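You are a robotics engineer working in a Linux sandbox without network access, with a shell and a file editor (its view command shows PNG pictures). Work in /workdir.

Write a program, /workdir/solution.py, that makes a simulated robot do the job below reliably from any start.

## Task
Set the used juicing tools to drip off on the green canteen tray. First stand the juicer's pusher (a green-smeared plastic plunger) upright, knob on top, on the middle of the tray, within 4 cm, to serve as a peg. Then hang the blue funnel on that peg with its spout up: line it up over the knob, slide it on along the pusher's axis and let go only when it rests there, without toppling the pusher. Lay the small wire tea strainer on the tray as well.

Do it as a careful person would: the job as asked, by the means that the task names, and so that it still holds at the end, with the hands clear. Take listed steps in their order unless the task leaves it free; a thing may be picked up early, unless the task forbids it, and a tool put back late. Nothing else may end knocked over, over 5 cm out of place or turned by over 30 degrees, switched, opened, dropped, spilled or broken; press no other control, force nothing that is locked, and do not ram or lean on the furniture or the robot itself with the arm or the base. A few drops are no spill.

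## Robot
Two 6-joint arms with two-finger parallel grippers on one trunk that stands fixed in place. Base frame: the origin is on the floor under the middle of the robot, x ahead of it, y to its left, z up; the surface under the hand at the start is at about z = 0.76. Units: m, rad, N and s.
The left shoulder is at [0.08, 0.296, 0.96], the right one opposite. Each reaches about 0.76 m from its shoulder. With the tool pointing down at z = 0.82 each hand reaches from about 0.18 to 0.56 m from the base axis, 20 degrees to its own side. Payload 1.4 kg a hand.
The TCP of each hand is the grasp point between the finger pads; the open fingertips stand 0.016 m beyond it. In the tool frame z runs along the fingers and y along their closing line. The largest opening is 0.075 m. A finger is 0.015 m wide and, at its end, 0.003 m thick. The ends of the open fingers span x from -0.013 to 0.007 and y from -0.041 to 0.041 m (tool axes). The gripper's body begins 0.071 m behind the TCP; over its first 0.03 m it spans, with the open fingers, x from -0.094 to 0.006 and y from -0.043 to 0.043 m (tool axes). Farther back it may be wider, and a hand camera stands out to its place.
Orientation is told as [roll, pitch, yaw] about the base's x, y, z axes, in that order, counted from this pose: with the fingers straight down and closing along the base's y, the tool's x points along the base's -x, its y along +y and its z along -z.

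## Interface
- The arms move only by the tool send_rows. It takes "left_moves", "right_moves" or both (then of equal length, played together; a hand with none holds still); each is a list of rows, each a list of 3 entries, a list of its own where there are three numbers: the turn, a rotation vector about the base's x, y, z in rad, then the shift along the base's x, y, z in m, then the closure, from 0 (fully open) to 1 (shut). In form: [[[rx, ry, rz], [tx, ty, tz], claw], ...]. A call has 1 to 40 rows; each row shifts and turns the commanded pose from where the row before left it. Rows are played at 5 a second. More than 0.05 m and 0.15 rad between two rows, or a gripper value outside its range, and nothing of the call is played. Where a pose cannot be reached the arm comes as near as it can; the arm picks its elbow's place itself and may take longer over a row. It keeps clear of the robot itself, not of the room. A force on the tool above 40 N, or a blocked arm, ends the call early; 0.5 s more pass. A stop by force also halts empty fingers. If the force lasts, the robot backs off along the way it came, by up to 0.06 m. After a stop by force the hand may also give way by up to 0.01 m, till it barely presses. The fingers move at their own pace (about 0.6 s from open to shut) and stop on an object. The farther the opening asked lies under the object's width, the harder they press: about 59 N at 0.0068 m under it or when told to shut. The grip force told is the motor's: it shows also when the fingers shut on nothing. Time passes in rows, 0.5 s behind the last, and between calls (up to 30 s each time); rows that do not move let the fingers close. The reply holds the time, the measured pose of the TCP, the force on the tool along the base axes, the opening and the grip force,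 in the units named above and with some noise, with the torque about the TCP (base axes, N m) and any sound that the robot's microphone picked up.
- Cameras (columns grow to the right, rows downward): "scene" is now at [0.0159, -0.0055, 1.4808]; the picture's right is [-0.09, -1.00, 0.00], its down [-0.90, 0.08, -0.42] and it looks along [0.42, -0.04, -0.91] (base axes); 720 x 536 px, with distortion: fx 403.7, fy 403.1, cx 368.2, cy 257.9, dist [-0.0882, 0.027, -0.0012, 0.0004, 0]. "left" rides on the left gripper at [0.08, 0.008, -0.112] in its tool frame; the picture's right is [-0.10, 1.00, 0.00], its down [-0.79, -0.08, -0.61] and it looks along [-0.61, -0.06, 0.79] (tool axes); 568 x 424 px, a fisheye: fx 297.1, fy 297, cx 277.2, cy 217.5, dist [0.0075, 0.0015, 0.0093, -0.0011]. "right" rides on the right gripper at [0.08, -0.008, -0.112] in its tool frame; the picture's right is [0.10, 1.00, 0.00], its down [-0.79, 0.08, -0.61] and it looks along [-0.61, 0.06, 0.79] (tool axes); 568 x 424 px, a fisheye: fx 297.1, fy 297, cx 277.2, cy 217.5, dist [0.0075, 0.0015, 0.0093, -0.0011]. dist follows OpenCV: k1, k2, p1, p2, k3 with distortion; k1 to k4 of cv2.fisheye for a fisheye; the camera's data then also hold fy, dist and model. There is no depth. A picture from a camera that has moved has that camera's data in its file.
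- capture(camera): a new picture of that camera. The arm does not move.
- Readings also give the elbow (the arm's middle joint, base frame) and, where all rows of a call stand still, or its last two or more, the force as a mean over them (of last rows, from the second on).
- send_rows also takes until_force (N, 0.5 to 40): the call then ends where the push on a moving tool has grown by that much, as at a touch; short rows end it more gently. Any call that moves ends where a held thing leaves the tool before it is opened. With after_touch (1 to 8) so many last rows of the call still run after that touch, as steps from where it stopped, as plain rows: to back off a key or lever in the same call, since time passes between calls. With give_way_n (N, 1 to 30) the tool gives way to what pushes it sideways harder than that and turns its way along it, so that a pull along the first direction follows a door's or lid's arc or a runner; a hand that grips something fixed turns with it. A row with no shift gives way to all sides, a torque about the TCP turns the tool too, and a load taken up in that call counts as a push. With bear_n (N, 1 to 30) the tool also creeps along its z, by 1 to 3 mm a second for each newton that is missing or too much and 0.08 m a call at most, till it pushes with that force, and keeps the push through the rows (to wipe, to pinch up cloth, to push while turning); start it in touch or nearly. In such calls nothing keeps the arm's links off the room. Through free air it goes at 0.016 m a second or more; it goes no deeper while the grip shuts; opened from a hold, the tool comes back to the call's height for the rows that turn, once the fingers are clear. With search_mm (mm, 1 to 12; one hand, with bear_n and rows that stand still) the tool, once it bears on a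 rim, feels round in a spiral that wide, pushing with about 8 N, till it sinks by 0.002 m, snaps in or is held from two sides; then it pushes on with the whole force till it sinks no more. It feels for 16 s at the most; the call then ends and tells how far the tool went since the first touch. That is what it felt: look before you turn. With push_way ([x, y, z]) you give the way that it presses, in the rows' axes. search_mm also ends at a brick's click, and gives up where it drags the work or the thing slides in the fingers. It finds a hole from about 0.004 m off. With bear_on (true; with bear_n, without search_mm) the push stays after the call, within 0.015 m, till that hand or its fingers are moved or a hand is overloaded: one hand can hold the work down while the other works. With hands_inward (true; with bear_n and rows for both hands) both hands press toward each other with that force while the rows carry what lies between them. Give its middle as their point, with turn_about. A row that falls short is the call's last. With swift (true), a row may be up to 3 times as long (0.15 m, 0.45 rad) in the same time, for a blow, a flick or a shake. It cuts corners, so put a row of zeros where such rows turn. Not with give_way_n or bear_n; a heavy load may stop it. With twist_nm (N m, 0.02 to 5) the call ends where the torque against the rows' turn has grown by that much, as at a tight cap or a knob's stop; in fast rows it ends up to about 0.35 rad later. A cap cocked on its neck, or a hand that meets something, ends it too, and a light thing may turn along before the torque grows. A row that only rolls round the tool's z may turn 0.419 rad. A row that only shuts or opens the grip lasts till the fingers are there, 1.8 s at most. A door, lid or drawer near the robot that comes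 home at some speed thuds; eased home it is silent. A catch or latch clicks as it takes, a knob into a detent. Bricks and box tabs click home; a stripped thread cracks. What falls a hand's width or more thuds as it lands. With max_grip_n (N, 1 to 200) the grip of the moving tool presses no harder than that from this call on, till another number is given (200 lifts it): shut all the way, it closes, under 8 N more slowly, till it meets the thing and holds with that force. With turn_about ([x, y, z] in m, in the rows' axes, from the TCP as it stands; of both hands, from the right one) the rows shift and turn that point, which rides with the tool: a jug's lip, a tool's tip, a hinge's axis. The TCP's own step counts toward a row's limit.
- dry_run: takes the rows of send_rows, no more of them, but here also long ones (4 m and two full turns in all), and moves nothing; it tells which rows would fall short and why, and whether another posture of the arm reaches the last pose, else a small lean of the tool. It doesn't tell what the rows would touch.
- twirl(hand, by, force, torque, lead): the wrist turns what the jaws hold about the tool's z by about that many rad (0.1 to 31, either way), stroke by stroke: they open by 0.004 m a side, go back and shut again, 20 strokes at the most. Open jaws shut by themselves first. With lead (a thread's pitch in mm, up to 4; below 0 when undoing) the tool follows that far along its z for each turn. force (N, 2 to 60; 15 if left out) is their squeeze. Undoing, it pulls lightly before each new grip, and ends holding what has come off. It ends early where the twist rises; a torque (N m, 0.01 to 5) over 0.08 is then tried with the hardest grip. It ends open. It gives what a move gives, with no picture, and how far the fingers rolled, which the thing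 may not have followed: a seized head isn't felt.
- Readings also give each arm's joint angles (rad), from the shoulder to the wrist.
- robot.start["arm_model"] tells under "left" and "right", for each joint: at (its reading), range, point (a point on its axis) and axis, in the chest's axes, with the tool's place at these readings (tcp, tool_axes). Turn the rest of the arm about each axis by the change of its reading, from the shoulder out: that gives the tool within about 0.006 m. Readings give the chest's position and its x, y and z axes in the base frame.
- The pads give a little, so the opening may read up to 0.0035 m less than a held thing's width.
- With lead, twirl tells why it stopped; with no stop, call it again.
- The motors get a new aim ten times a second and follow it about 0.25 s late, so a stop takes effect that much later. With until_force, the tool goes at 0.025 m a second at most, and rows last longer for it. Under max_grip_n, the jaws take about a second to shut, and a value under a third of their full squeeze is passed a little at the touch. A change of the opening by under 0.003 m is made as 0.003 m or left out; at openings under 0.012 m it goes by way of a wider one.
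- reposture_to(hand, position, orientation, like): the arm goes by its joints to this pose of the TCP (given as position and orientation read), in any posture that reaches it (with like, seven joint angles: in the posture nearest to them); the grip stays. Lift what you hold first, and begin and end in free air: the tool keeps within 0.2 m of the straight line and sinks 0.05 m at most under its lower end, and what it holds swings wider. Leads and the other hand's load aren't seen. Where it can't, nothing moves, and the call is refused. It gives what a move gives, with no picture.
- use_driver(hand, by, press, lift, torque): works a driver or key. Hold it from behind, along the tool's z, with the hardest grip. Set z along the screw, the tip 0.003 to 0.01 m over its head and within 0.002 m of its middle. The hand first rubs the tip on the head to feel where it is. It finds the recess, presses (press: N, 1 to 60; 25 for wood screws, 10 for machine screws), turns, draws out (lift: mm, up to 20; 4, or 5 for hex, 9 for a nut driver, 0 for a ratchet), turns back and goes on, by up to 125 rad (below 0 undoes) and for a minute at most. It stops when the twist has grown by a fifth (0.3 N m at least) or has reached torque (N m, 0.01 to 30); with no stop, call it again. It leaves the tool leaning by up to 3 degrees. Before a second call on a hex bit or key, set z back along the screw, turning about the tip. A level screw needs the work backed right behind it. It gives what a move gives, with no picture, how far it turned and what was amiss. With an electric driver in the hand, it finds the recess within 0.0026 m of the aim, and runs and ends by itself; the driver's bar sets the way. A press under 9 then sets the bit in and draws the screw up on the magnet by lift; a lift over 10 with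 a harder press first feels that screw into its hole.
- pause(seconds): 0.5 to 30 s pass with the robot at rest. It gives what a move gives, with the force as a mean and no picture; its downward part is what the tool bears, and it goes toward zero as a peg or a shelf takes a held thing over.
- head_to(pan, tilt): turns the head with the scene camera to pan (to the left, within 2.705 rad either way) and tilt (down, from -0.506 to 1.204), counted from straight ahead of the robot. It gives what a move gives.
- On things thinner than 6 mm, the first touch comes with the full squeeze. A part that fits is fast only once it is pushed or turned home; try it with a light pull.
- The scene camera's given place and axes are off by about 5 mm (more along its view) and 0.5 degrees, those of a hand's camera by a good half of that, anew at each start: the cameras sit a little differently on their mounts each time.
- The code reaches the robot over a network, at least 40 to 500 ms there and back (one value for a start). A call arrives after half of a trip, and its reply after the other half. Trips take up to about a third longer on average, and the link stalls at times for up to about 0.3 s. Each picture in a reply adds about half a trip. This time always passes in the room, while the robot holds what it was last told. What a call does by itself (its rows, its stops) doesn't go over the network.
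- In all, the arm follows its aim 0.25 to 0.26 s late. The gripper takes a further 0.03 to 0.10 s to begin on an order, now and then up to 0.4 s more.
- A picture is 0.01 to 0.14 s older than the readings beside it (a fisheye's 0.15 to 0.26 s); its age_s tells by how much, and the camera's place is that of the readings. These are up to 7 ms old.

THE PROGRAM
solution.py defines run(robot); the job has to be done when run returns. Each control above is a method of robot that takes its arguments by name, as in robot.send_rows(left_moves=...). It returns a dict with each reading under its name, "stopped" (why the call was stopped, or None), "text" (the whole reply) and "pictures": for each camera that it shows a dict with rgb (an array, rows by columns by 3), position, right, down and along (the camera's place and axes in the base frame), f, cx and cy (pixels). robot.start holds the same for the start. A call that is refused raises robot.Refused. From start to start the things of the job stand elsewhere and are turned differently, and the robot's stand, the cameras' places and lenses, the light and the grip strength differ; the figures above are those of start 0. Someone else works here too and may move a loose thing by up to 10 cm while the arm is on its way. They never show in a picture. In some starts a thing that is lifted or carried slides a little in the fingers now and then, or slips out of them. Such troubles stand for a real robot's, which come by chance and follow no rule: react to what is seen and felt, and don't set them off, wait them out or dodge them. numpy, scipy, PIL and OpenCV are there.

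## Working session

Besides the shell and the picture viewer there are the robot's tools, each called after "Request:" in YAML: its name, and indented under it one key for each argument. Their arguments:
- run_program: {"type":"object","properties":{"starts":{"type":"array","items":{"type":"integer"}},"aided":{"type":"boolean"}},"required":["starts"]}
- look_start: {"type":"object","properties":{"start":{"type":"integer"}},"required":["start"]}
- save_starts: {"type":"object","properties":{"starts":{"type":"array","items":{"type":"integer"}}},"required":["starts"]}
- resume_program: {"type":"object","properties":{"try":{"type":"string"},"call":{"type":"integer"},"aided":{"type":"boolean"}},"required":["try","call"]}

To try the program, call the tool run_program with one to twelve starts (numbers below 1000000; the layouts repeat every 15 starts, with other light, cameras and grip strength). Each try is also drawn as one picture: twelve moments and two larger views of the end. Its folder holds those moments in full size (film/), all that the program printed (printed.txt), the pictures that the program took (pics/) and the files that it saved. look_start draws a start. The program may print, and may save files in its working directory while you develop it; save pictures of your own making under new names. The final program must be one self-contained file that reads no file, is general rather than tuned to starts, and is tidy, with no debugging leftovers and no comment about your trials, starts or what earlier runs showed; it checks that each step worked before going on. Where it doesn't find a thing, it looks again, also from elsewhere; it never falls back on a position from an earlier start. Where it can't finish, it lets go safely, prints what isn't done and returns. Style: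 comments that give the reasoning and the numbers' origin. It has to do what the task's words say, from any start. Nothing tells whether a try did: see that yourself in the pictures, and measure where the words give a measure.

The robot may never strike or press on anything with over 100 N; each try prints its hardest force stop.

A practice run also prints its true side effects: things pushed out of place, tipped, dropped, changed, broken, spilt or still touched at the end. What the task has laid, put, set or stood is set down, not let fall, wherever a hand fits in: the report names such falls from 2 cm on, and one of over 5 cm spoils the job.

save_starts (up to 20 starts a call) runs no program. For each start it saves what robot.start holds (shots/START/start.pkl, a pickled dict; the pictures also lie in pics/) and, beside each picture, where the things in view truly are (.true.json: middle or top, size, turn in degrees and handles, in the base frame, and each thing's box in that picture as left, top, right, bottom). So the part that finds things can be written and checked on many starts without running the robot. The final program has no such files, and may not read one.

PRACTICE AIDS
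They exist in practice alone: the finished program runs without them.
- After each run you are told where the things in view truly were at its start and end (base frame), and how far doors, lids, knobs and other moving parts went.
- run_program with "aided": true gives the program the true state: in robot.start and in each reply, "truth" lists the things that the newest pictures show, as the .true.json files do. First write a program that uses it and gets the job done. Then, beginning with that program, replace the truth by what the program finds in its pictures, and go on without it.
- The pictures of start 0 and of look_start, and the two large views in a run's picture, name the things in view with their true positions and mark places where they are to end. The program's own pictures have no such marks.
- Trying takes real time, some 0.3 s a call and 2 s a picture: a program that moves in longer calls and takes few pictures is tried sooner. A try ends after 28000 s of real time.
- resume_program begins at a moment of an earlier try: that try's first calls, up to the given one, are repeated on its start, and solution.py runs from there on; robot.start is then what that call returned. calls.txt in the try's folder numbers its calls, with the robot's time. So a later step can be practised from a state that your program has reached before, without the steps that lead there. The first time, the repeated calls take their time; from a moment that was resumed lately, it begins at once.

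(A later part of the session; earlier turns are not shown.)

View /workdir/dev/m.png

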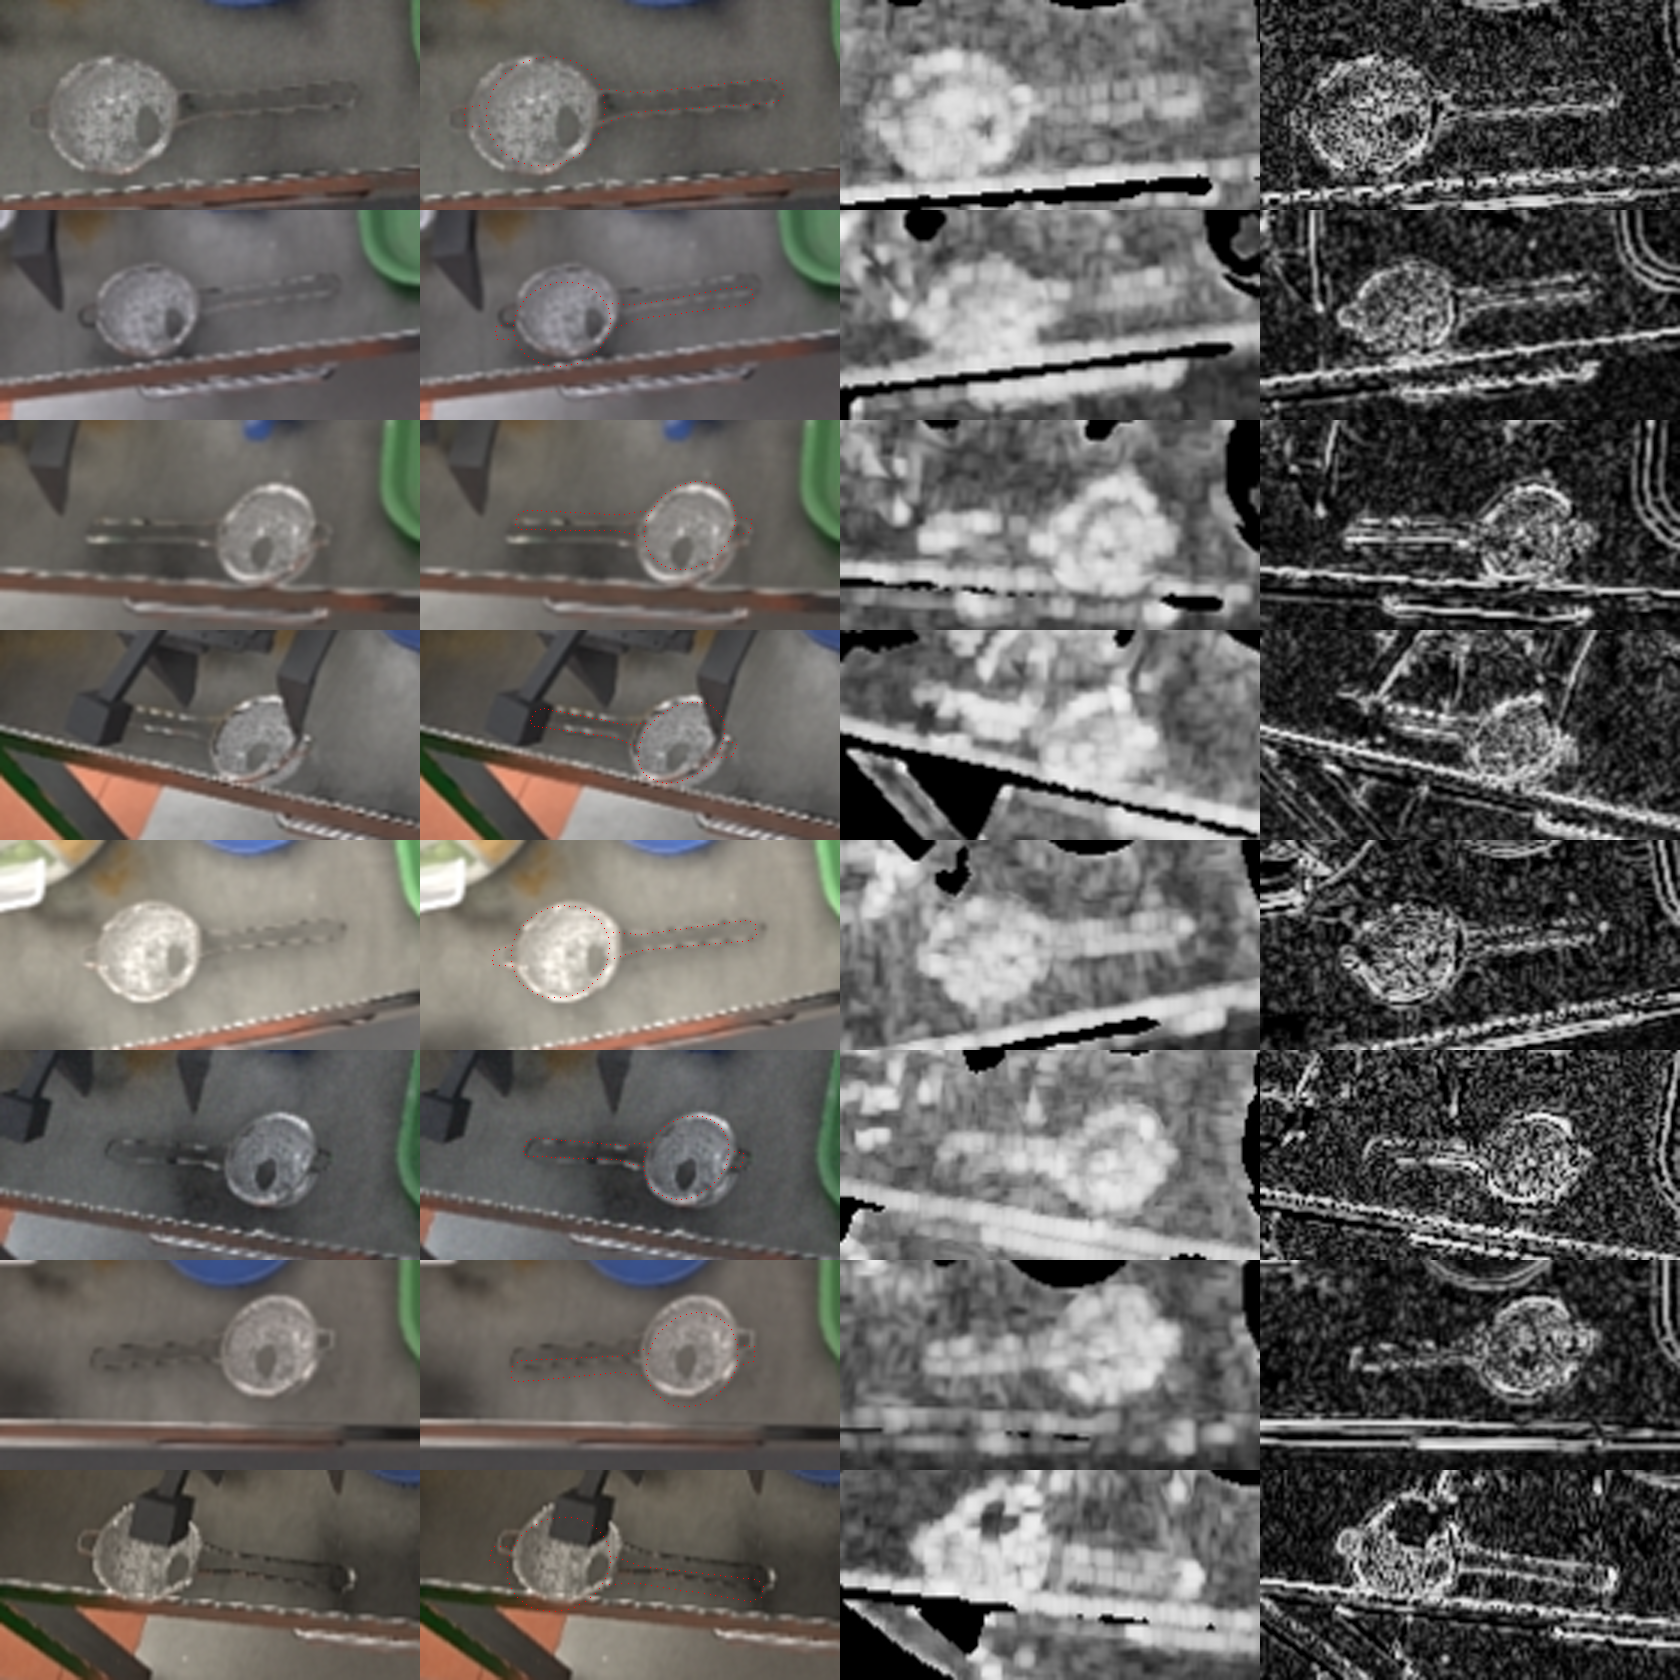

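```bash
cd /workdir && ls -la . src dev runs && cat src/a_geometry.py src/b_things.py
```

```text
.:
total 40
drwxr-xr-x  8 agent agent 4096 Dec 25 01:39 .
drwxr-xr-x 22 root  root  4096 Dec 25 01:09 ..
drwxr-xr-x  2 agent agent 4096 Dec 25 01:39 dev
drwxr-xr-x  2 agent agent 4096 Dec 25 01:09 pics
drwxr-xr-x  5 agent agent 4096 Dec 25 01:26 runs
drwxr-xr-x 17 agent agent 4096 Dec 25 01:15 shots
-rw-r--r--  1 agent agent 6423 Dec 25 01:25 solution.py
drwxr-xr-x  2 agent agent 4096 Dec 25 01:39 src
drwxr-xr-x  3 agent agent 4096 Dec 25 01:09 start0

dev:
total 237112
drwxr-xr-x 2 agent agent      4096 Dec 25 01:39 .
drwxr-xr-x 8 agent agent      4096 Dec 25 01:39 ..
-rw-r--r-- 1 agent agent 230866285 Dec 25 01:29 V.pkl
-rw-r--r-- 1 agent agent    683223 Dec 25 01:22 c.png
-rw-r--r-- 1 agent agent       746 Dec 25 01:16 crop.py
-rw-r--r-- 1 agent agent      1471 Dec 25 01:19 e1.py
-rw-r--r-- 1 agent agent      2029 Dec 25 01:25 e2.py
-rw-r--r-- 1 agent agent      1638 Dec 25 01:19 explore_head.py
-rw-r--r-- 1 agent agent      2958 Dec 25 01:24 fit1.py
-rw-r--r-- 1 agent agent      1159 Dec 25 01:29 fit2.py
-rw-r--r-- 1 agent agent      2596 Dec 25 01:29 fit3.py
-rw-r--r-- 1 agent agent      2574 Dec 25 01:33 fit4.py
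-rw-r--r-- 1 agent agent      1372 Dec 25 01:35 fit5.py
-rw-r--r-- 1 agent agent   1896944 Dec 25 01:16 l.png
-rw-r--r-- 1 agent agent      2756 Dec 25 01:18 lib.py
-rw-r--r-- 1 agent agent   1770882 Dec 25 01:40 m.png
-rw-r--r-- 1 agent agent   1967514 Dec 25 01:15 m0.png
-rw-r--r-- 1 agent agent   2011336 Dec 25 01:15 m1.png
-rw-r--r-- 1 agent agent   1880486 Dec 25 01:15 m2.png
-rw-r--r-- 1 agent agent   1621071 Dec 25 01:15 m3.png
-rw-r--r-- 1 agent agent       616 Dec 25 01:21 mont.py
-rw-r--r-- 1 agent agent       684 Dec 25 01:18 reach.py
-rw-r--r-- 1 agent agent      1086 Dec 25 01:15 summ.py
-rw-r--r-- 1 agent agent      2028 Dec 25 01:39 t1.py
-rw-r--r-- 1 agent agent       876 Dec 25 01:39 t2.py
-rw-r--r-- 1 agent agent      3085 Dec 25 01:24 vis.py
-rw-r--r-- 1 agent agent      1347 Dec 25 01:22 z1.py
-rw-r--r-- 1 agent agent      1140 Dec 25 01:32 z2.py

runs:
total 20
drwxr-xr-x 5 agent agent 4096 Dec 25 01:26 .
drwxr-xr-x 8 agent agent 4096 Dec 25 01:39 ..
drwxr-xr-x 4 agent agent 4096 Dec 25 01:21 002_start7
drwxr-xr-x 4 agent agent 4096 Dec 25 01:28 003_start11
drwxr-xr-x 4 agent agent 4096 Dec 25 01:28 003_start3

src:
total 32
drwxr-xr-x 2 agent agent  4096 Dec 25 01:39 .
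drwxr-xr-x 8 agent agent  4096 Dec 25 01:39 ..
-rw-r--r-- 1 agent agent  2723 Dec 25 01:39 a_geometry.py
-rw-r--r-- 1 agent agent  6979 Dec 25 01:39 b_things.py
-rw-r--r-- 1 agent agent 12288 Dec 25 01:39 c_seeing.py
"""Set the juicing tools to drip off: pusher on the tray, funnel on the pusher, strainer beside."""
import cv2
import numpy as np
from numpy.linalg import inv, norm
from scipy.spatial import cKDTree
from scipy.spatial.transform import Rotation

COUNTER_Z = 0.76        # height of the counter, as given
FLOOR_Z = 0.764         # the tray's floor is 4 mm thick
FULL_OPENING = 0.075
UP = np.array([0.0, 0.0, 1.0])
DEG = np.pi / 180


class Setback(Exception):
    """A step did not work out: the program looks at the counter anew and goes on from there."""


# ---------------------------------------------------------------------------------------------
# Poses are 4 x 4 matrices in the base frame; a step is a shift and a rotation vector (6 numbers)

def turn(vector):
    return cv2.Rodrigues(np.asarray(vector, float))[0]


def frame(position=(0, 0, 0), axes=np.eye(3)):
    pose = np.eye(4)
    pose[:3, :3], pose[:3, 3] = axes, position
    return pose


def placed(pose, points):
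    return np.asarray(points) @ pose[:3, :3].T + pose[:3, 3]


def stepped(pose, step):
    return frame(pose[:3, 3] + step[:3], turn(step[3:]) @ pose[:3, :3])


def shifted(pose, shift):
    return frame(pose[:3, 3] + shift, pose[:3, :3])


def step_between(a, b):
    turned = Rotation.from_matrix(b[:3, :3] @ a[:3, :3].T).as_rotvec()
    return np.r_[b[:3, 3] - a[:3, 3], turned]


def line_between(a, b, pace):
    """Poses from just after a up to b, at most pace (m) and 4 * pace (rad) apart."""
    step = step_between(a, b)
    count = int(max(norm(step[:3]), norm(step[3:]) / 4) / pace) + 1
    return [stepped(a, step * (i + 1) / count) for i in range(count)]


def tilt_of(pose):
    return np.arccos(np.clip(pose[2, 2], -1, 1))


def tool_axes(heading, lean):
    """Fingers down, then swung out by lean towards heading; they close along a level line."""
    return turn(heading * UP) @ turn([0, -lean, 0]) @ np.diag([-1.0, 1.0, -1.0])


def sampled(corners, spacing):
    """Points along a polyline, with its direction at each."""
    corners = np.asarray(corners, float)
    lengths = norm(np.diff(corners, axis=0), axis=1)
    marks = np.r_[0, np.cumsum(lengths)]
    count = max(1, round(marks[-1] / spacing))
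    along = (np.arange(count) + 0.5) * marks[-1] / count
    leg = np.searchsorted(marks, along) - 1
    ways = (corners[leg + 1] - corners[leg]) / lengths[leg, None]
    return corners[leg] + ways * (along - marks[leg])[:, None], ways


def ring(radius, z, count=48):
    angles = np.linspace(0, 2 * np.pi, count + 1)
    return np.c_[radius * np.cos(angles), radius * np.sin(angles), np.full(count + 1, z)]


def grid(*axes):
    return np.stack(np.meshgrid(*axes, indexing="ij"), -1).reshape(-1, len(axes))


# ---------------------------------------------------------------------------------------------
# The things.  Their measures come from outlines fitted to close views of them.

class Thing:
    """A rigid shape with a pose.  At rest its z is upright and its origin on the counter."""
    tint = None         # direction in Lab colour in which it differs from all around it, if any
    wire = 0.0          # half the width of its lines; 0 where the contour is a plain edge

    def __init__(self, pose=None):
        self.pose = np.eye(4) if pose is None else pose

    @property
    def position(self):
        return self.pose[:3, 3]

    def cloud(self):
        return placed(self.pose, self.skin)


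class Turned(Thing):
    """A solid of revolution, given by its profile: (radius, height) from the foot up."""

    def __init__(self, pose=None):
        super().__init__(pose)
        self.skin = np.concatenate([ring(r, z, 4 + int(600 * r))
                                    for r, z in [*sampled(self.profile, 0.01)[0], *self.profile]])

    def radius_at(self, height):
        r, z = self.profile.T
        return np.interp(height, z + 1e-9 * np.arange(len(z)), r, left=0, right=0)

    def contour(self, eye, spacing):
        """Visible points where the surface turns away from the eye, and tangents (own frame).

        The tangents run counter-clockwise round the shape as the eye sees it.
        """
        r, z = self.profile.T
        rise, run = np.diff(z), np.diff(r)
        distance, bearing = np.hypot(*eye[:2]), np.arctan2(eye[1], eye[0])
        # Band i faces the eye where swing[i] * cos(angle from the bearing) + level[i] > 0.
        swing, level = rise * distance, -run * (eye[2] - z[:-1]) - rise * r[:-1]
        parts = []
        for i in range(len(rise)):
            if abs(level[i]) < abs(swing[i]):
                points, ways = sampled(self.profile[i:i + 2], spacing)
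                for side in (1, -1):
                    angle = bearing + side * np.arccos(-level[i] / swing[i])
                    plane = np.array([[np.cos(angle), np.sin(angle), 0], UP])
                    parts.append((points @ plane, side * ways @ plane))
            if i > 0 and run[i - 1] * rise[i] > rise[i - 1] * run[i]:       # a convex edge
                points, ways = sampled(ring(r[i], z[i]), spacing)
                cosine = np.cos(np.arctan2(points[:, 1], points[:, 0]) - bearing)
                below, above = (swing[k] * cosine + level[k] > 0 for k in (i - 1, i))
                ways = ways * np.where(above, 1, -1)[:, None]
                parts.append((points[below != above], ways[below != above]))
        points, ways = map(np.concatenate, zip(*parts))
        sight = (eye - points) / norm(eye - points, axis=1)[:, None]
        ahead = points[:, None] + sight[:, None] * np.arange(0.003, 0.13, 0.003)[:, None]
        hidden = (norm(ahead[..., :2], axis=2) < self.radius_at(ahead[..., 2]) - 3e-4).any(1)
        return points[~hidden], ways[~hidden]


class Pusher(Turned):
    name = "pusher"
    # Tapered body, flange, the knob's stem and its cap.
    profile = np.array([(0, 0), (22, 0), (23, 1.5), (25.5, 108.5), (35, 108.5), (35, 116.5),
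                        (13.7, 121.5), (13.7, 136.6), (16.2, 142), (16.2, 144.5), (13.6, 146),
                        (0, 146)]) / 1000
    middle = np.array([0, 0, 0.085])
    size = 0.028        # half the width of its patch of colour

    @staticmethod
    def likeness(view):
        return view.colour(55, 105, 0.12)


class Funnel(Turned):
    name = "funnel"
    # Rim, cone and spout.
    profile = np.array([(0, 0), (57.5, 0), (57.5, 5), (8.4, 71.4), (5.8, 125), (0, 125)]) / 1000
    middle = np.array([0, 0, 0.025])
    size = 0.055
    tint = np.float32([0, 0.3, -0.95])

    @staticmethod
    def likeness(view):
        return view.colour(200, 245, 0.3)


class Strainer(Thing):
    """The origin is under the bowl and the handle slopes down along x to the counter."""
    name = "strainer"
    middle = np.array([0, 0, 0.03])
    size = 0.034
    wire = 0.0012
    plane = frame([0, 0, 0.0346], turn([0, 13.5 * DEG, 0]))     # of the rim and the handle
    handle = np.array([(35, 10, 0), (55, 6, 0), (135, 8, 0), (140, 4, 0), (140, -4, 0),
                       (135, -8, 0), (55, -6, 0), (35, -10, 0)]) / 1000
    hook = np.array([(-36, 7, 0), (-46, 5, 0), (-46, -5, 0), (-36, -7, 0)]) / 1000

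    def __init__(self, pose=None):
        super().__init__(pose)
        bowl = [ring(0.034 * np.cos(a), -0.034 * np.sin(a), 12) for a in (0.4, 0.8, 1.2, 1.5)]
        self.skin = np.r_[self.contour(None, 0.01)[0], placed(self.plane, np.concatenate(bowl))]

    def contour(self, eye, spacing):
        lines = [sampled(line, spacing) for line in (ring(0.0338, 0), self.handle, self.hook)]
        points, ways = map(np.concatenate, zip(*lines))
        return placed(self.plane, points), ways @ self.plane[:3, :3].T

    @staticmethod
    def likeness(view):
        """The mesh glitters: its brightness changes from pixel to pixel in every direction."""
        weakest = np.sqrt(np.maximum(cv2.cornerMinEigenVal(view.lab[..., 0].copy(), 5, 3), 0))
        return weakest / (weakest + 0.5) * (view.hsv[..., 1] < 0.3)


class Tray(Thing):
    """The origin is under its middle and its long sides run along y."""
    name = "tray"
    tint = np.float32([0, -0.8, 0.6])
    half = np.array([0.16, 0.215])          # half the outer measures
    half_floor = np.array([0.13, 0.185])    # ... and those of the flat floor

    def __init__(self, pose=None):
        super().__init__(pose)
        arc = ring(0.052, 0.0193, 40)
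        corners = [arc[10 * i:10 * i + 11] + np.r_[(self.half - 0.052) * signs, 0]
                   for i, signs in enumerate([(1, 1), (-1, 1), (-1, -1), (1, -1)])]
        self.rim = np.concatenate(corners + [corners[0][:1]])
        self.skin = sampled(self.rim + 0.003 * UP, 0.01)[0]

    def contour(self, eye, spacing):
        return sampled(self.rim, 2 * spacing)

    def margin(self, points):
        """How far the points lie inside the flat floor (the least; below 0 if outside)."""
        return (self.half_floor - np.abs(placed(inv(self.pose), points)[..., :2])).min((-1, -2))

    @staticmethod
    def likeness(view):
        return view.colour(103, 160, 0.2)


class Fingers(Thing):
    """The edges of the fingers that the hand's own camera sees, in the tool frame."""
    back = np.array([(8.4, 1.7, 10.7), (8.3, 6.5, -15.3), (8.8, 21.2, -52)]) / 1000
    pad = np.array([(-2.8, -0.3, 13.6), (-16.4, -0.2, -1), (-42.5, 1.1, -33)]) / 1000

    def __init__(self, pose, opening):
        super().__init__(pose)
        self.edges = [[(edge + [0, opening / 2, 0]) * [1, side, 1]
                       for edge in (self.back, self.pad)] for side in (1, -1)]

    def contour(self, eye, spacing):
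        lines = [sampled(edge, spacing) for finger in self.edges for edge in finger]
        return tuple(map(np.concatenate, zip(*lines)))
```

```bash
cd /workdir && cat src/c_seeing.py dev/lib.py dev/t1.py
```

```text
# ---------------------------------------------------------------------------------------------
# Seeing: the contours of the shapes are fitted to the edges in the pictures

class View:
    """One picture, with the camera's pose as far as it is known."""

    def __init__(self, picture, correction=np.eye(4)):
        axes = np.array([picture["right"], picture["down"], picture["along"]], float).T
        self.stated = frame(picture["position"], Rotation.from_matrix(axes).as_matrix())
        self.pose = self.stated @ correction
        self.lens = np.array([[picture["f"], 0, picture["cx"]],
                              [0, picture["fy"], picture["cy"]], [0, 0, 1]], float)
        self.dist = np.array(picture["dist"], float)
        self.fisheye = picture["model"] == "fisheye"
        # Steel and robot are grey, so the nearly grey pixels give the camera's colour cast.
        rgb = picture["rgb"].astype(np.float32) / 255
        top, low = rgb.max(2), rgb.min(2)
        grey = rgb[(low > 0.75 * top) & (top > 0.15) & (top < 0.9)]
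        if len(grey):
            rgb = np.clip(rgb / np.median(grey / grey.mean(1, keepdims=True), axis=0), 0, 1)
        rgb = cv2.GaussianBlur(rgb, (0, 0), 0.6)
        self.hsv = cv2.cvtColor(rgb, cv2.COLOR_RGB2HSV)
        # Lightness counts less than colour: reflections change it most.
        self.lab = cv2.cvtColor(rgb, cv2.COLOR_RGB2Lab) * np.float32([0.6, 1, 1])
        self.usable = cv2.erode((top > 0).astype(np.uint8), np.ones((5, 5)), borderValue=0)

    @property
    def position(self):
        return self.pose[:3, 3]

    def colour(self, low_hue, high_hue, saturation):
        h, s, v = cv2.split(self.hsv)
        return np.float32((h > low_hue) & (h < high_hue) & (s > saturation) & (v > 0.12))

    def project(self, points):
        x, y, z = np.moveaxis((points - self.position) @ self.pose[:3, :3], -1, 0)
        k = self.dist
        if self.fisheye:
            radius = np.hypot(x, y) + 1e-12
            angle = np.arctan2(radius, z)
            scale = angle * np.polyval([*k[::-1], 1], np.minimum(angle, 1.4) ** 2) / radius
            u, v = x * scale, y * scale
        else:
            x, y = x / np.maximum(z, 1e-3), y / np.maximum(z, 1e-3)
            square = x * x + y * y
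            scale = np.polyval([k[4], k[1], k[0], 1], np.minimum(square, 2))
            u = x * scale + 2 * k[2] * x * y + k[3] * (square + 2 * x * x)
            v = y * scale + 2 * k[3] * x * y + k[2] * (square + 2 * y * y)
        return np.stack([u, v], -1) * self.lens[[0, 1], [0, 1]] + self.lens[:2, 2]

    def rays(self, pixels):
        undistort = cv2.fisheye.undistortPoints if self.fisheye else cv2.undistortPoints
        flat = undistort(np.reshape(pixels, (-1, 1, 2)).astype(float), self.lens, self.dist)
        rays = np.c_[flat[:, 0], np.ones(len(flat))] @ self.pose[:3, :3].T
        return rays / norm(rays, axis=1)[:, None]

    def at_height(self, pixels, z):
        rays = self.rays(pixels)
        return self.position + rays * ((z - self.position[2]) / rays[:, 2:])

    def mask_fingers(self, fingers):
        """Leave out what the fingers hide, with a margin of 4 pixels."""
        for edges in fingers.edges:
            corners = self.project(placed(fingers.pose, np.concatenate(edges)))
            hull = cv2.convexHull(corners.round().astype(np.int32))
            cv2.fillConvexPoly(self.usable, hull, 0)
            cv2.polylines(self.usable, [hull], True, 0, 8)

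    def outline(self, thing):
        """The thing's contour in view: points (own frame), pixels, outward normals (picture)."""
        metres_per_pixel = norm(thing.position - self.position) / self.lens[0, 0]
        eye = placed(inv(thing.pose), self.position)
        points, ways = thing.contour(eye, np.clip(2.5 * metres_per_pixel, 0.002, 0.004))
        pixels = self.project(placed(thing.pose, points))
        ways = self.project(placed(thing.pose, points + 1e-4 * ways)) - pixels
        normals = np.c_[-ways[:, 1], ways[:, 0]] / (norm(ways, axis=1)[:, None] + 1e-12)
        seen = read(self.usable, pixels[None], cv2.BORDER_CONSTANT)[0] > 0
        return points[seen], pixels[seen], normals[seen]

    def contrast(self, thing, pixels, normals):
        """How strongly the picture shows a contour of the thing across the normals there."""
        def fall(inner, outer):
            change = (read(self.lab, pixels + inner * normals)
                      - read(self.lab, pixels + outer * normals))
            return norm(change, axis=-1) if thing.tint is None else change @ thing.tint

        if thing.wire:      # a wire is brighter or darker than both its sides
            half = max(1.5, 1 + thing.wire * self.lens[0, 0] / norm(thing.position - self.position))
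            return np.maximum(fall(0, -half) + fall(0, half) - fall(-half, half), 0) / 2
        return np.maximum(fall(-0.6, 0.6), 0)

    def find_edges(self, thing, reach):
        """For each contour point the best edge within reach (pixels), and a weight for it."""
        points, pixels, normals = self.outline(thing)
        if len(points) == 0:
            return points, pixels, normals, np.zeros(0)
        offsets = np.arange(-reach - 0.5, reach + 0.6, 0.5)
        across = pixels + offsets[:, None, None] * normals
        along = normals[:, ::-1] * [1, -1]
        strength = np.mean([self.contrast(thing, across + k * along, normals)
                            for k in (-1.5, 0, 1.5)], axis=0)
        before, here, after = strength[:-2], strength[1:-1], strength[2:]
        weight = here / (here + 3) * ((here > before) & (here >= after))
        best = (weight * np.exp(-0.7 * (offsets[1:-1, None] / reach) ** 2)).argmax(0)
        pick = best, np.arange(len(points))
        summit = 0.25 * (before - after) / np.minimum(before - 2 * here + after, -1e-6)
        offset = offsets[best + 1] + np.clip(summit[pick], -0.25, 0.25)
        return points, pixels + offset[:, None] * normals, normals, weight[pick]

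    def best_shift(self, things, span):
        """The shift (pixels, up to span) that lays the things' contours best on the picture."""
        steps = np.arange(-span, span + 1, 1.5)
        shifts = grid(steps, steps)
        score, count = np.zeros(len(shifts)), 1e-6
        for thing in things:
            _, pixels, normals = self.outline(thing)
            if len(pixels):
                moved = pixels + shifts[:, None]
                # An edge that crosses the contour is no evidence for it.
                strength = np.maximum(self.contrast(thing, moved, normals)
                                      - self.contrast(Thing(), moved, normals[:, ::-1] * [1, -1]), 0)
                score += (strength / (strength + 2)).sum(1)
                count += len(pixels)
        return shifts[score.argmax()], score.max() / count

    def support(self, thing):
        """The share of the contour in view that lies on an edge."""
        points, edges, normals, weight = self.find_edges(thing, 3)
        miss = ((self.project(placed(thing.pose, points)) - edges) * normals).sum(1)
        return np.sum((np.abs(miss) < 1.1) & (weight > 0.25)) / max(len(points), 40)

    def fill(self, thing):
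        """How much more of the thing's look there is just inside its contour than outside."""
        _, pixels, normals = self.outline(thing)
        if len(pixels) == 0:
            return 0.0
        inside, outside = read(thing.likeness(self), np.array([pixels - 3 * normals,
                                                               pixels + 4 * normals])).mean(1)
        return inside - outside


def read(image, pixels, border=cv2.BORDER_REPLICATE):
    return cv2.remap(image, pixels.astype(np.float32), None, cv2.INTER_LINEAR, borderMode=border)


def slack(shift, height, tilt, spin):
    """How far a pose may be off: level, in height (m), in tilt and round the vertical (deg)."""
    return np.maximum([shift, shift, height, tilt * DEG, tilt * DEG, spin * DEG], 1e-5)


def align(pairs, free, reaches=(7, 5, 3, 3, 2)):
    """Correct the poses of the views and things in free (each with its slack) by least squares,
    so that for every (view, thing) of pairs the contour lies on the edges."""
    column = {body: slice(6 * i, 6 * i + 6) for i, body in enumerate(free)}
    expected = {body: body.pose for body in free}
    stiffness = np.concatenate(list(free.values())) ** -2.0
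    for reach in reaches:
        matches = [(view, thing, *view.find_edges(thing, reach)) for view, thing in pairs]
        for _ in range(3):
            normal = np.diag(stiffness)
            pull = stiffness * np.concatenate([step_between(b.pose, expected[b]) for b in free])
            for view, thing, points, edges, normals, weight in matches:
                world = placed(thing.pose, points)
                probes = view.project(world + 1e-5 * np.eye(4, 3)[:, None])
                across = ((probes - edges) * normals).sum(2)
                miss, slope = across[3], (across[:3] - across[3]).T / 1e-5
                jacobian = np.zeros((len(points), len(pull)))
                for body, sign in ((thing, 1), (view, -1)):
                    if body in free:
                        moment = np.cross(world - body.position, slope)
                        jacobian[:, column[body]] = sign * np.c_[slope, moment]
                # Edges far from the contour belong to something else (Cauchy weights).
                trust = weight ** 2 / (1 + (3 * miss / reach) ** 2)
                normal += jacobian.T @ (jacobian * trust[:, None])
                pull -= jacobian.T @ (trust * miss)
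            change = np.linalg.solve(normal, pull)
            for body in free:
                body.pose = stepped(body.pose, change[column[body]])


def slide_onto_edges(view, thing, span):
    """Shift the thing level to where its contour fits the picture best; returns how well."""
    shift, score = view.best_shift([thing], span)
    middle = placed(thing.pose, thing.middle)
    thing.pose = shifted(thing.pose, view.at_height(view.project(middle) + shift, middle[2])[0]
                         - middle)
    return score


def aim_at_edges(view, things, span):
    """Turn the camera's pose so that the contours of the things fit the picture best."""
    shift, _ = view.best_shift(things, span)
    middle = np.median(np.concatenate([view.outline(t)[1] for t in things] + [view.lens[None, :2, 2]]), axis=0)
    view.pose = stepped(view.pose, np.r_[0, 0, 0, np.cross(*view.rays([middle + shift, middle]))])


def largest_patch(mask):
    """The pixels of the largest connected patch of a mask, small gaps closed."""
    mask = cv2.morphologyEx(mask.astype(np.uint8), cv2.MORPH_OPEN, np.ones((3, 3)))
    mask = cv2.morphologyEx(mask, cv2.MORPH_CLOSE, np.ones((5, 5)))
    count, labels, stats, _ = cv2.connectedComponentsWithStats(mask)
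    if count < 2:
        return np.zeros((0, 2))
    return np.argwhere(labels == 1 + stats[1:, cv2.CC_STAT_AREA].argmax())[:, ::-1]


def find_tray(view):
    pixels = largest_patch(Tray.likeness(view))
    if len(pixels) < 3000:      # the tray covers some 25000 pixels of the head camera's picture
        return None
    points = view.at_height(pixels, COUNTER_Z + 0.02)
    middle, sides, angle = cv2.minAreaRect(points[:, :2].astype(np.float32))
    heading = ((angle + 90 * (sides[0] > sides[1]) + 90) % 180 - 90) * DEG
    tray = Tray(frame([*middle, COUNTER_Z], turn(heading * UP)))
    align([(view, tray)], {tray: slack(0.05, 0, 0, 10)}, (30, 20, 12, 7, 4, 3))
    return tray


def candidates(view, kind, count):
    """Places on the counter, within the arms' reach, that look most like this kind of thing."""
    cell, origin = 0.004, np.array([0.14, -0.45])
    cells = np.stack(np.meshgrid(np.arange(180), np.arange(270), indexing="ij"), -1) * cell + origin
    points = np.dstack([cells, np.full(cells.shape[:2], COUNTER_Z + kind.middle[2])])
    plan = read(kind.likeness(view), view.project(points), cv2.BORDER_CONSTANT)
    blob = (cv2.GaussianBlur(plan, (0, 0), 0.6 * kind.size / cell)
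            - cv2.GaussianBlur(plan, (0, 0), 1.4 * kind.size / cell))
    peaks = np.argwhere((blob == cv2.dilate(blob, np.ones((9, 9)))) & (blob > 0.03))
    peaks = peaks[np.argsort(-blob[tuple(peaks.T)])[:count]]
    return points[tuple(peaks.T)]


import numpy as np, cv2, json, pickle
from scipy.spatial.transform import Rotation as Rot
R0=np.diag([-1.,1,-1])
def rv(v): return Rot.from_rotvec(v).as_matrix()
def rpy2R(o): return Rot.from_euler('xyz',o).as_matrix()@R0
def R2rpy(R): return Rot.from_matrix(R@R0.T).as_euler('xyz')
def toolR(yaw,lean,roll=0):
    return rv([0,0,yaw])@rv([0,-lean,0])@R0@rv([0,0,roll])
class Arm:
    def __init__(s,start,side):
        m=start['arm_model'][side]; k=[0,1,3,4,5,6]; c=np.array(start['chest position'])
        s.at=np.array(m['at'])[k]; s.rng=np.array(m['range'])[k]; s.pt=np.array(m['point'])[k]+c
        s.ax=np.array(m['axis'])[k]; s.ax/=np.linalg.norm(s.ax,axis=1)[:,None]
        s.tcp=np.array(m['tcp'])+c; s.R=Rot.from_matrix(np.array(m['tool_axes']).T).as_matrix()
    def fk(s,q):
        R=np.eye(3); t=np.zeros(3); P=[];A=[]
        for i in range(6):
            P.append(R@s.pt[i]+t); A.append(R@s.ax[i])
            Ri=cv2.Rodrigues(s.ax[i]*(q[i]-s.at[i]))[0]
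            t=R@(s.pt[i]-Ri@s.pt[i])+t; R=R@Ri
        return R@s.tcp+t,R@s.R,np.array(P),np.array(A)
    def ik(s,p,R,q=None):
        q=np.array([np.arctan2(p[1]-s.pt[0][1],p[0]-s.pt[0][0])*s.ax[0][2],.4,1.5,.6,1.57,0]) if q is None else np.array(q)
        for it in range(100):
            t,Rq,P,A=s.fk(q)
            e=np.r_[p-t,.2*cv2.Rodrigues(R@Rq.T)[0].ravel()]
            if np.linalg.norm(e)<2e-4: return q
            J=np.r_[np.cross(A,t-P).T,.2*A.T]
            d=np.linalg.solve(J.T@J+1e-4*np.eye(6),J.T@e)
            q=np.clip(q+d*min(1,.4/np.abs(d).max()),s.rng[:,0],s.rng[:,1])
        return None
class Cam:
    def __init__(s,d):
        s.p=np.array(d['position'],float); s.R=Rot.from_matrix(np.array([d['right'],d['down'],d['along']]).T).as_matrix()
        s.K=np.array([[d['f'],0,d['cx']],[0,d['fy'],d['cy']],[0,0,1.]]); s.D=np.array(d['dist'],float); s.fish=d['model']=='fisheye'
        s.rgb=d.get('rgb')
    def proj(s,X):
        X=np.asarray(X,float); c=(X-s.p)@s.R; x,y,z=c[...,0],c[...,1],c[...,2]; D=s.D
        if s.fish:
            r=np.hypot(x,y)+1e-12; th=np.arctan2(r,z); t2=th*th
            k=th*(1+t2*(D[0]+t2*(D[1]+t2*(D[2]+t2*D[3]))))/r; u,v=x*k,y*k
        else:
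            x=x/z;y=y/z;r2=x*x+y*y;k=1+r2*(D[0]+r2*(D[1]+r2*D[4]))
            u=x*k+2*D[2]*x*y+D[3]*(r2+2*x*x); v=y*k+D[2]*(r2+2*y*y)+2*D[3]*x*y
        return np.stack([s.K[0,0]*u+s.K[0,2],s.K[1,1]*v+s.K[1,2]],-1)
    def ray(s,uv):
        uv=np.asarray(uv,float).reshape(-1,1,2)
        n=(cv2.fisheye.undistortPoints(uv,s.K,s.D) if s.fish else cv2.undistortPoints(uv,s.K,s.D)).reshape(-1,2)
        d=np.c_[n,np.ones(len(n))]@s.R.T
        return d/np.linalg.norm(d,axis=1)[:,None]
    def onz(s,uv,z):
        d=s.ray(uv); return s.p+d*((z-s.p[2])/d[:,2])[:,None]
import pickle,json,glob,sys,time
for f in 'a_geometry b_things c_seeing'.split(): exec(open(f'src/{f}.py').read())
def truthposes(tr):
    out={}
    for t in tr:
        n=t['name']; a=t.get('yaw',0)*DEG; e=np.array([np.cos(a),np.sin(a),0])
        if n=='juicer pusher': out['pusher']=frame([*t['centre'][:2],t['foot_top_z'][0]])
        if n=='funnel': out['funnel']=frame(np.r_[t['centre'][:2],t['foot_top_z'][0]]-.01*e)
        if n=='tea strainer': out['strainer']=frame(np.r_[t['centre'][:2],t['foot_top_z'][0]]+.046*e,turn((a+np.pi)*UP))
        if n=='canteen tray': out['tray']=frame([*t['centre'][:2],.76],turn(((a+np.pi)%np.pi-np.pi/2)*UP))
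    return out
if __name__=='__main__':
  for i in sorted(int(p.split('/')[1]) for p in glob.glob('shots/*')):
    s=pickle.load(open(f'shots/{i}/start.pkl','rb')); T=truthposes(json.load(open(f'shots/{i}/pics/000_scene.true.json'))['things'])
    t0=time.time(); v=View(s['pictures']['scene']); tray=find_tray(v); line=f"{i} tray {(step_between(T['tray'],tray.pose)[[0,1,5]]*[1e3,1e3,57]).round(0)} {v.support(tray):.2f}"
    for kind in(Pusher,Funnel,Strainer):
        res=[]
        for k,p in enumerate(candidates(v,kind,8)):
            th=[kind(frame(p-kind.middle,turn(a*UP))) for a in (np.arange(0,360,10)*DEG if kind is Strainer else [0])]
            sc=[slide_onto_edges(v,t,6 if kind is Strainer else 15) for t in th]; t=th[int(np.argmax(sc))]
            align([(v,t)],{t:slack(.02,0,0,8 if kind is Strainer else 0)},(4,3,2))
            d=step_between(T[kind.name],t.pose) if kind.name in T else np.full(6,9.)
            res.append((norm(d[:2])<.02,v.best_shift([t],0)[1],v.support(t),v.fill(t),k,d[5]/DEG))
        g=[r for r in res if r[0]]; b=sorted([r for r in res if not r[0]],key=lambda r:-r[1]-r[3])
        f=lambda r:f'{r[1]:.2f}/{r[2]:.2f}/{r[3]:.2f}'
        line+=f" | {kind.name[0]} "+(f(g[0])+f'#{g[0][4]}'+(f' {g[0][5]:.0f}d' if kind is Strainer else '') if g else 'MISS')+' x '+(f(b[0]) if b else '-')
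    print(line,f'{time.time()-t0:.1f}s')
```

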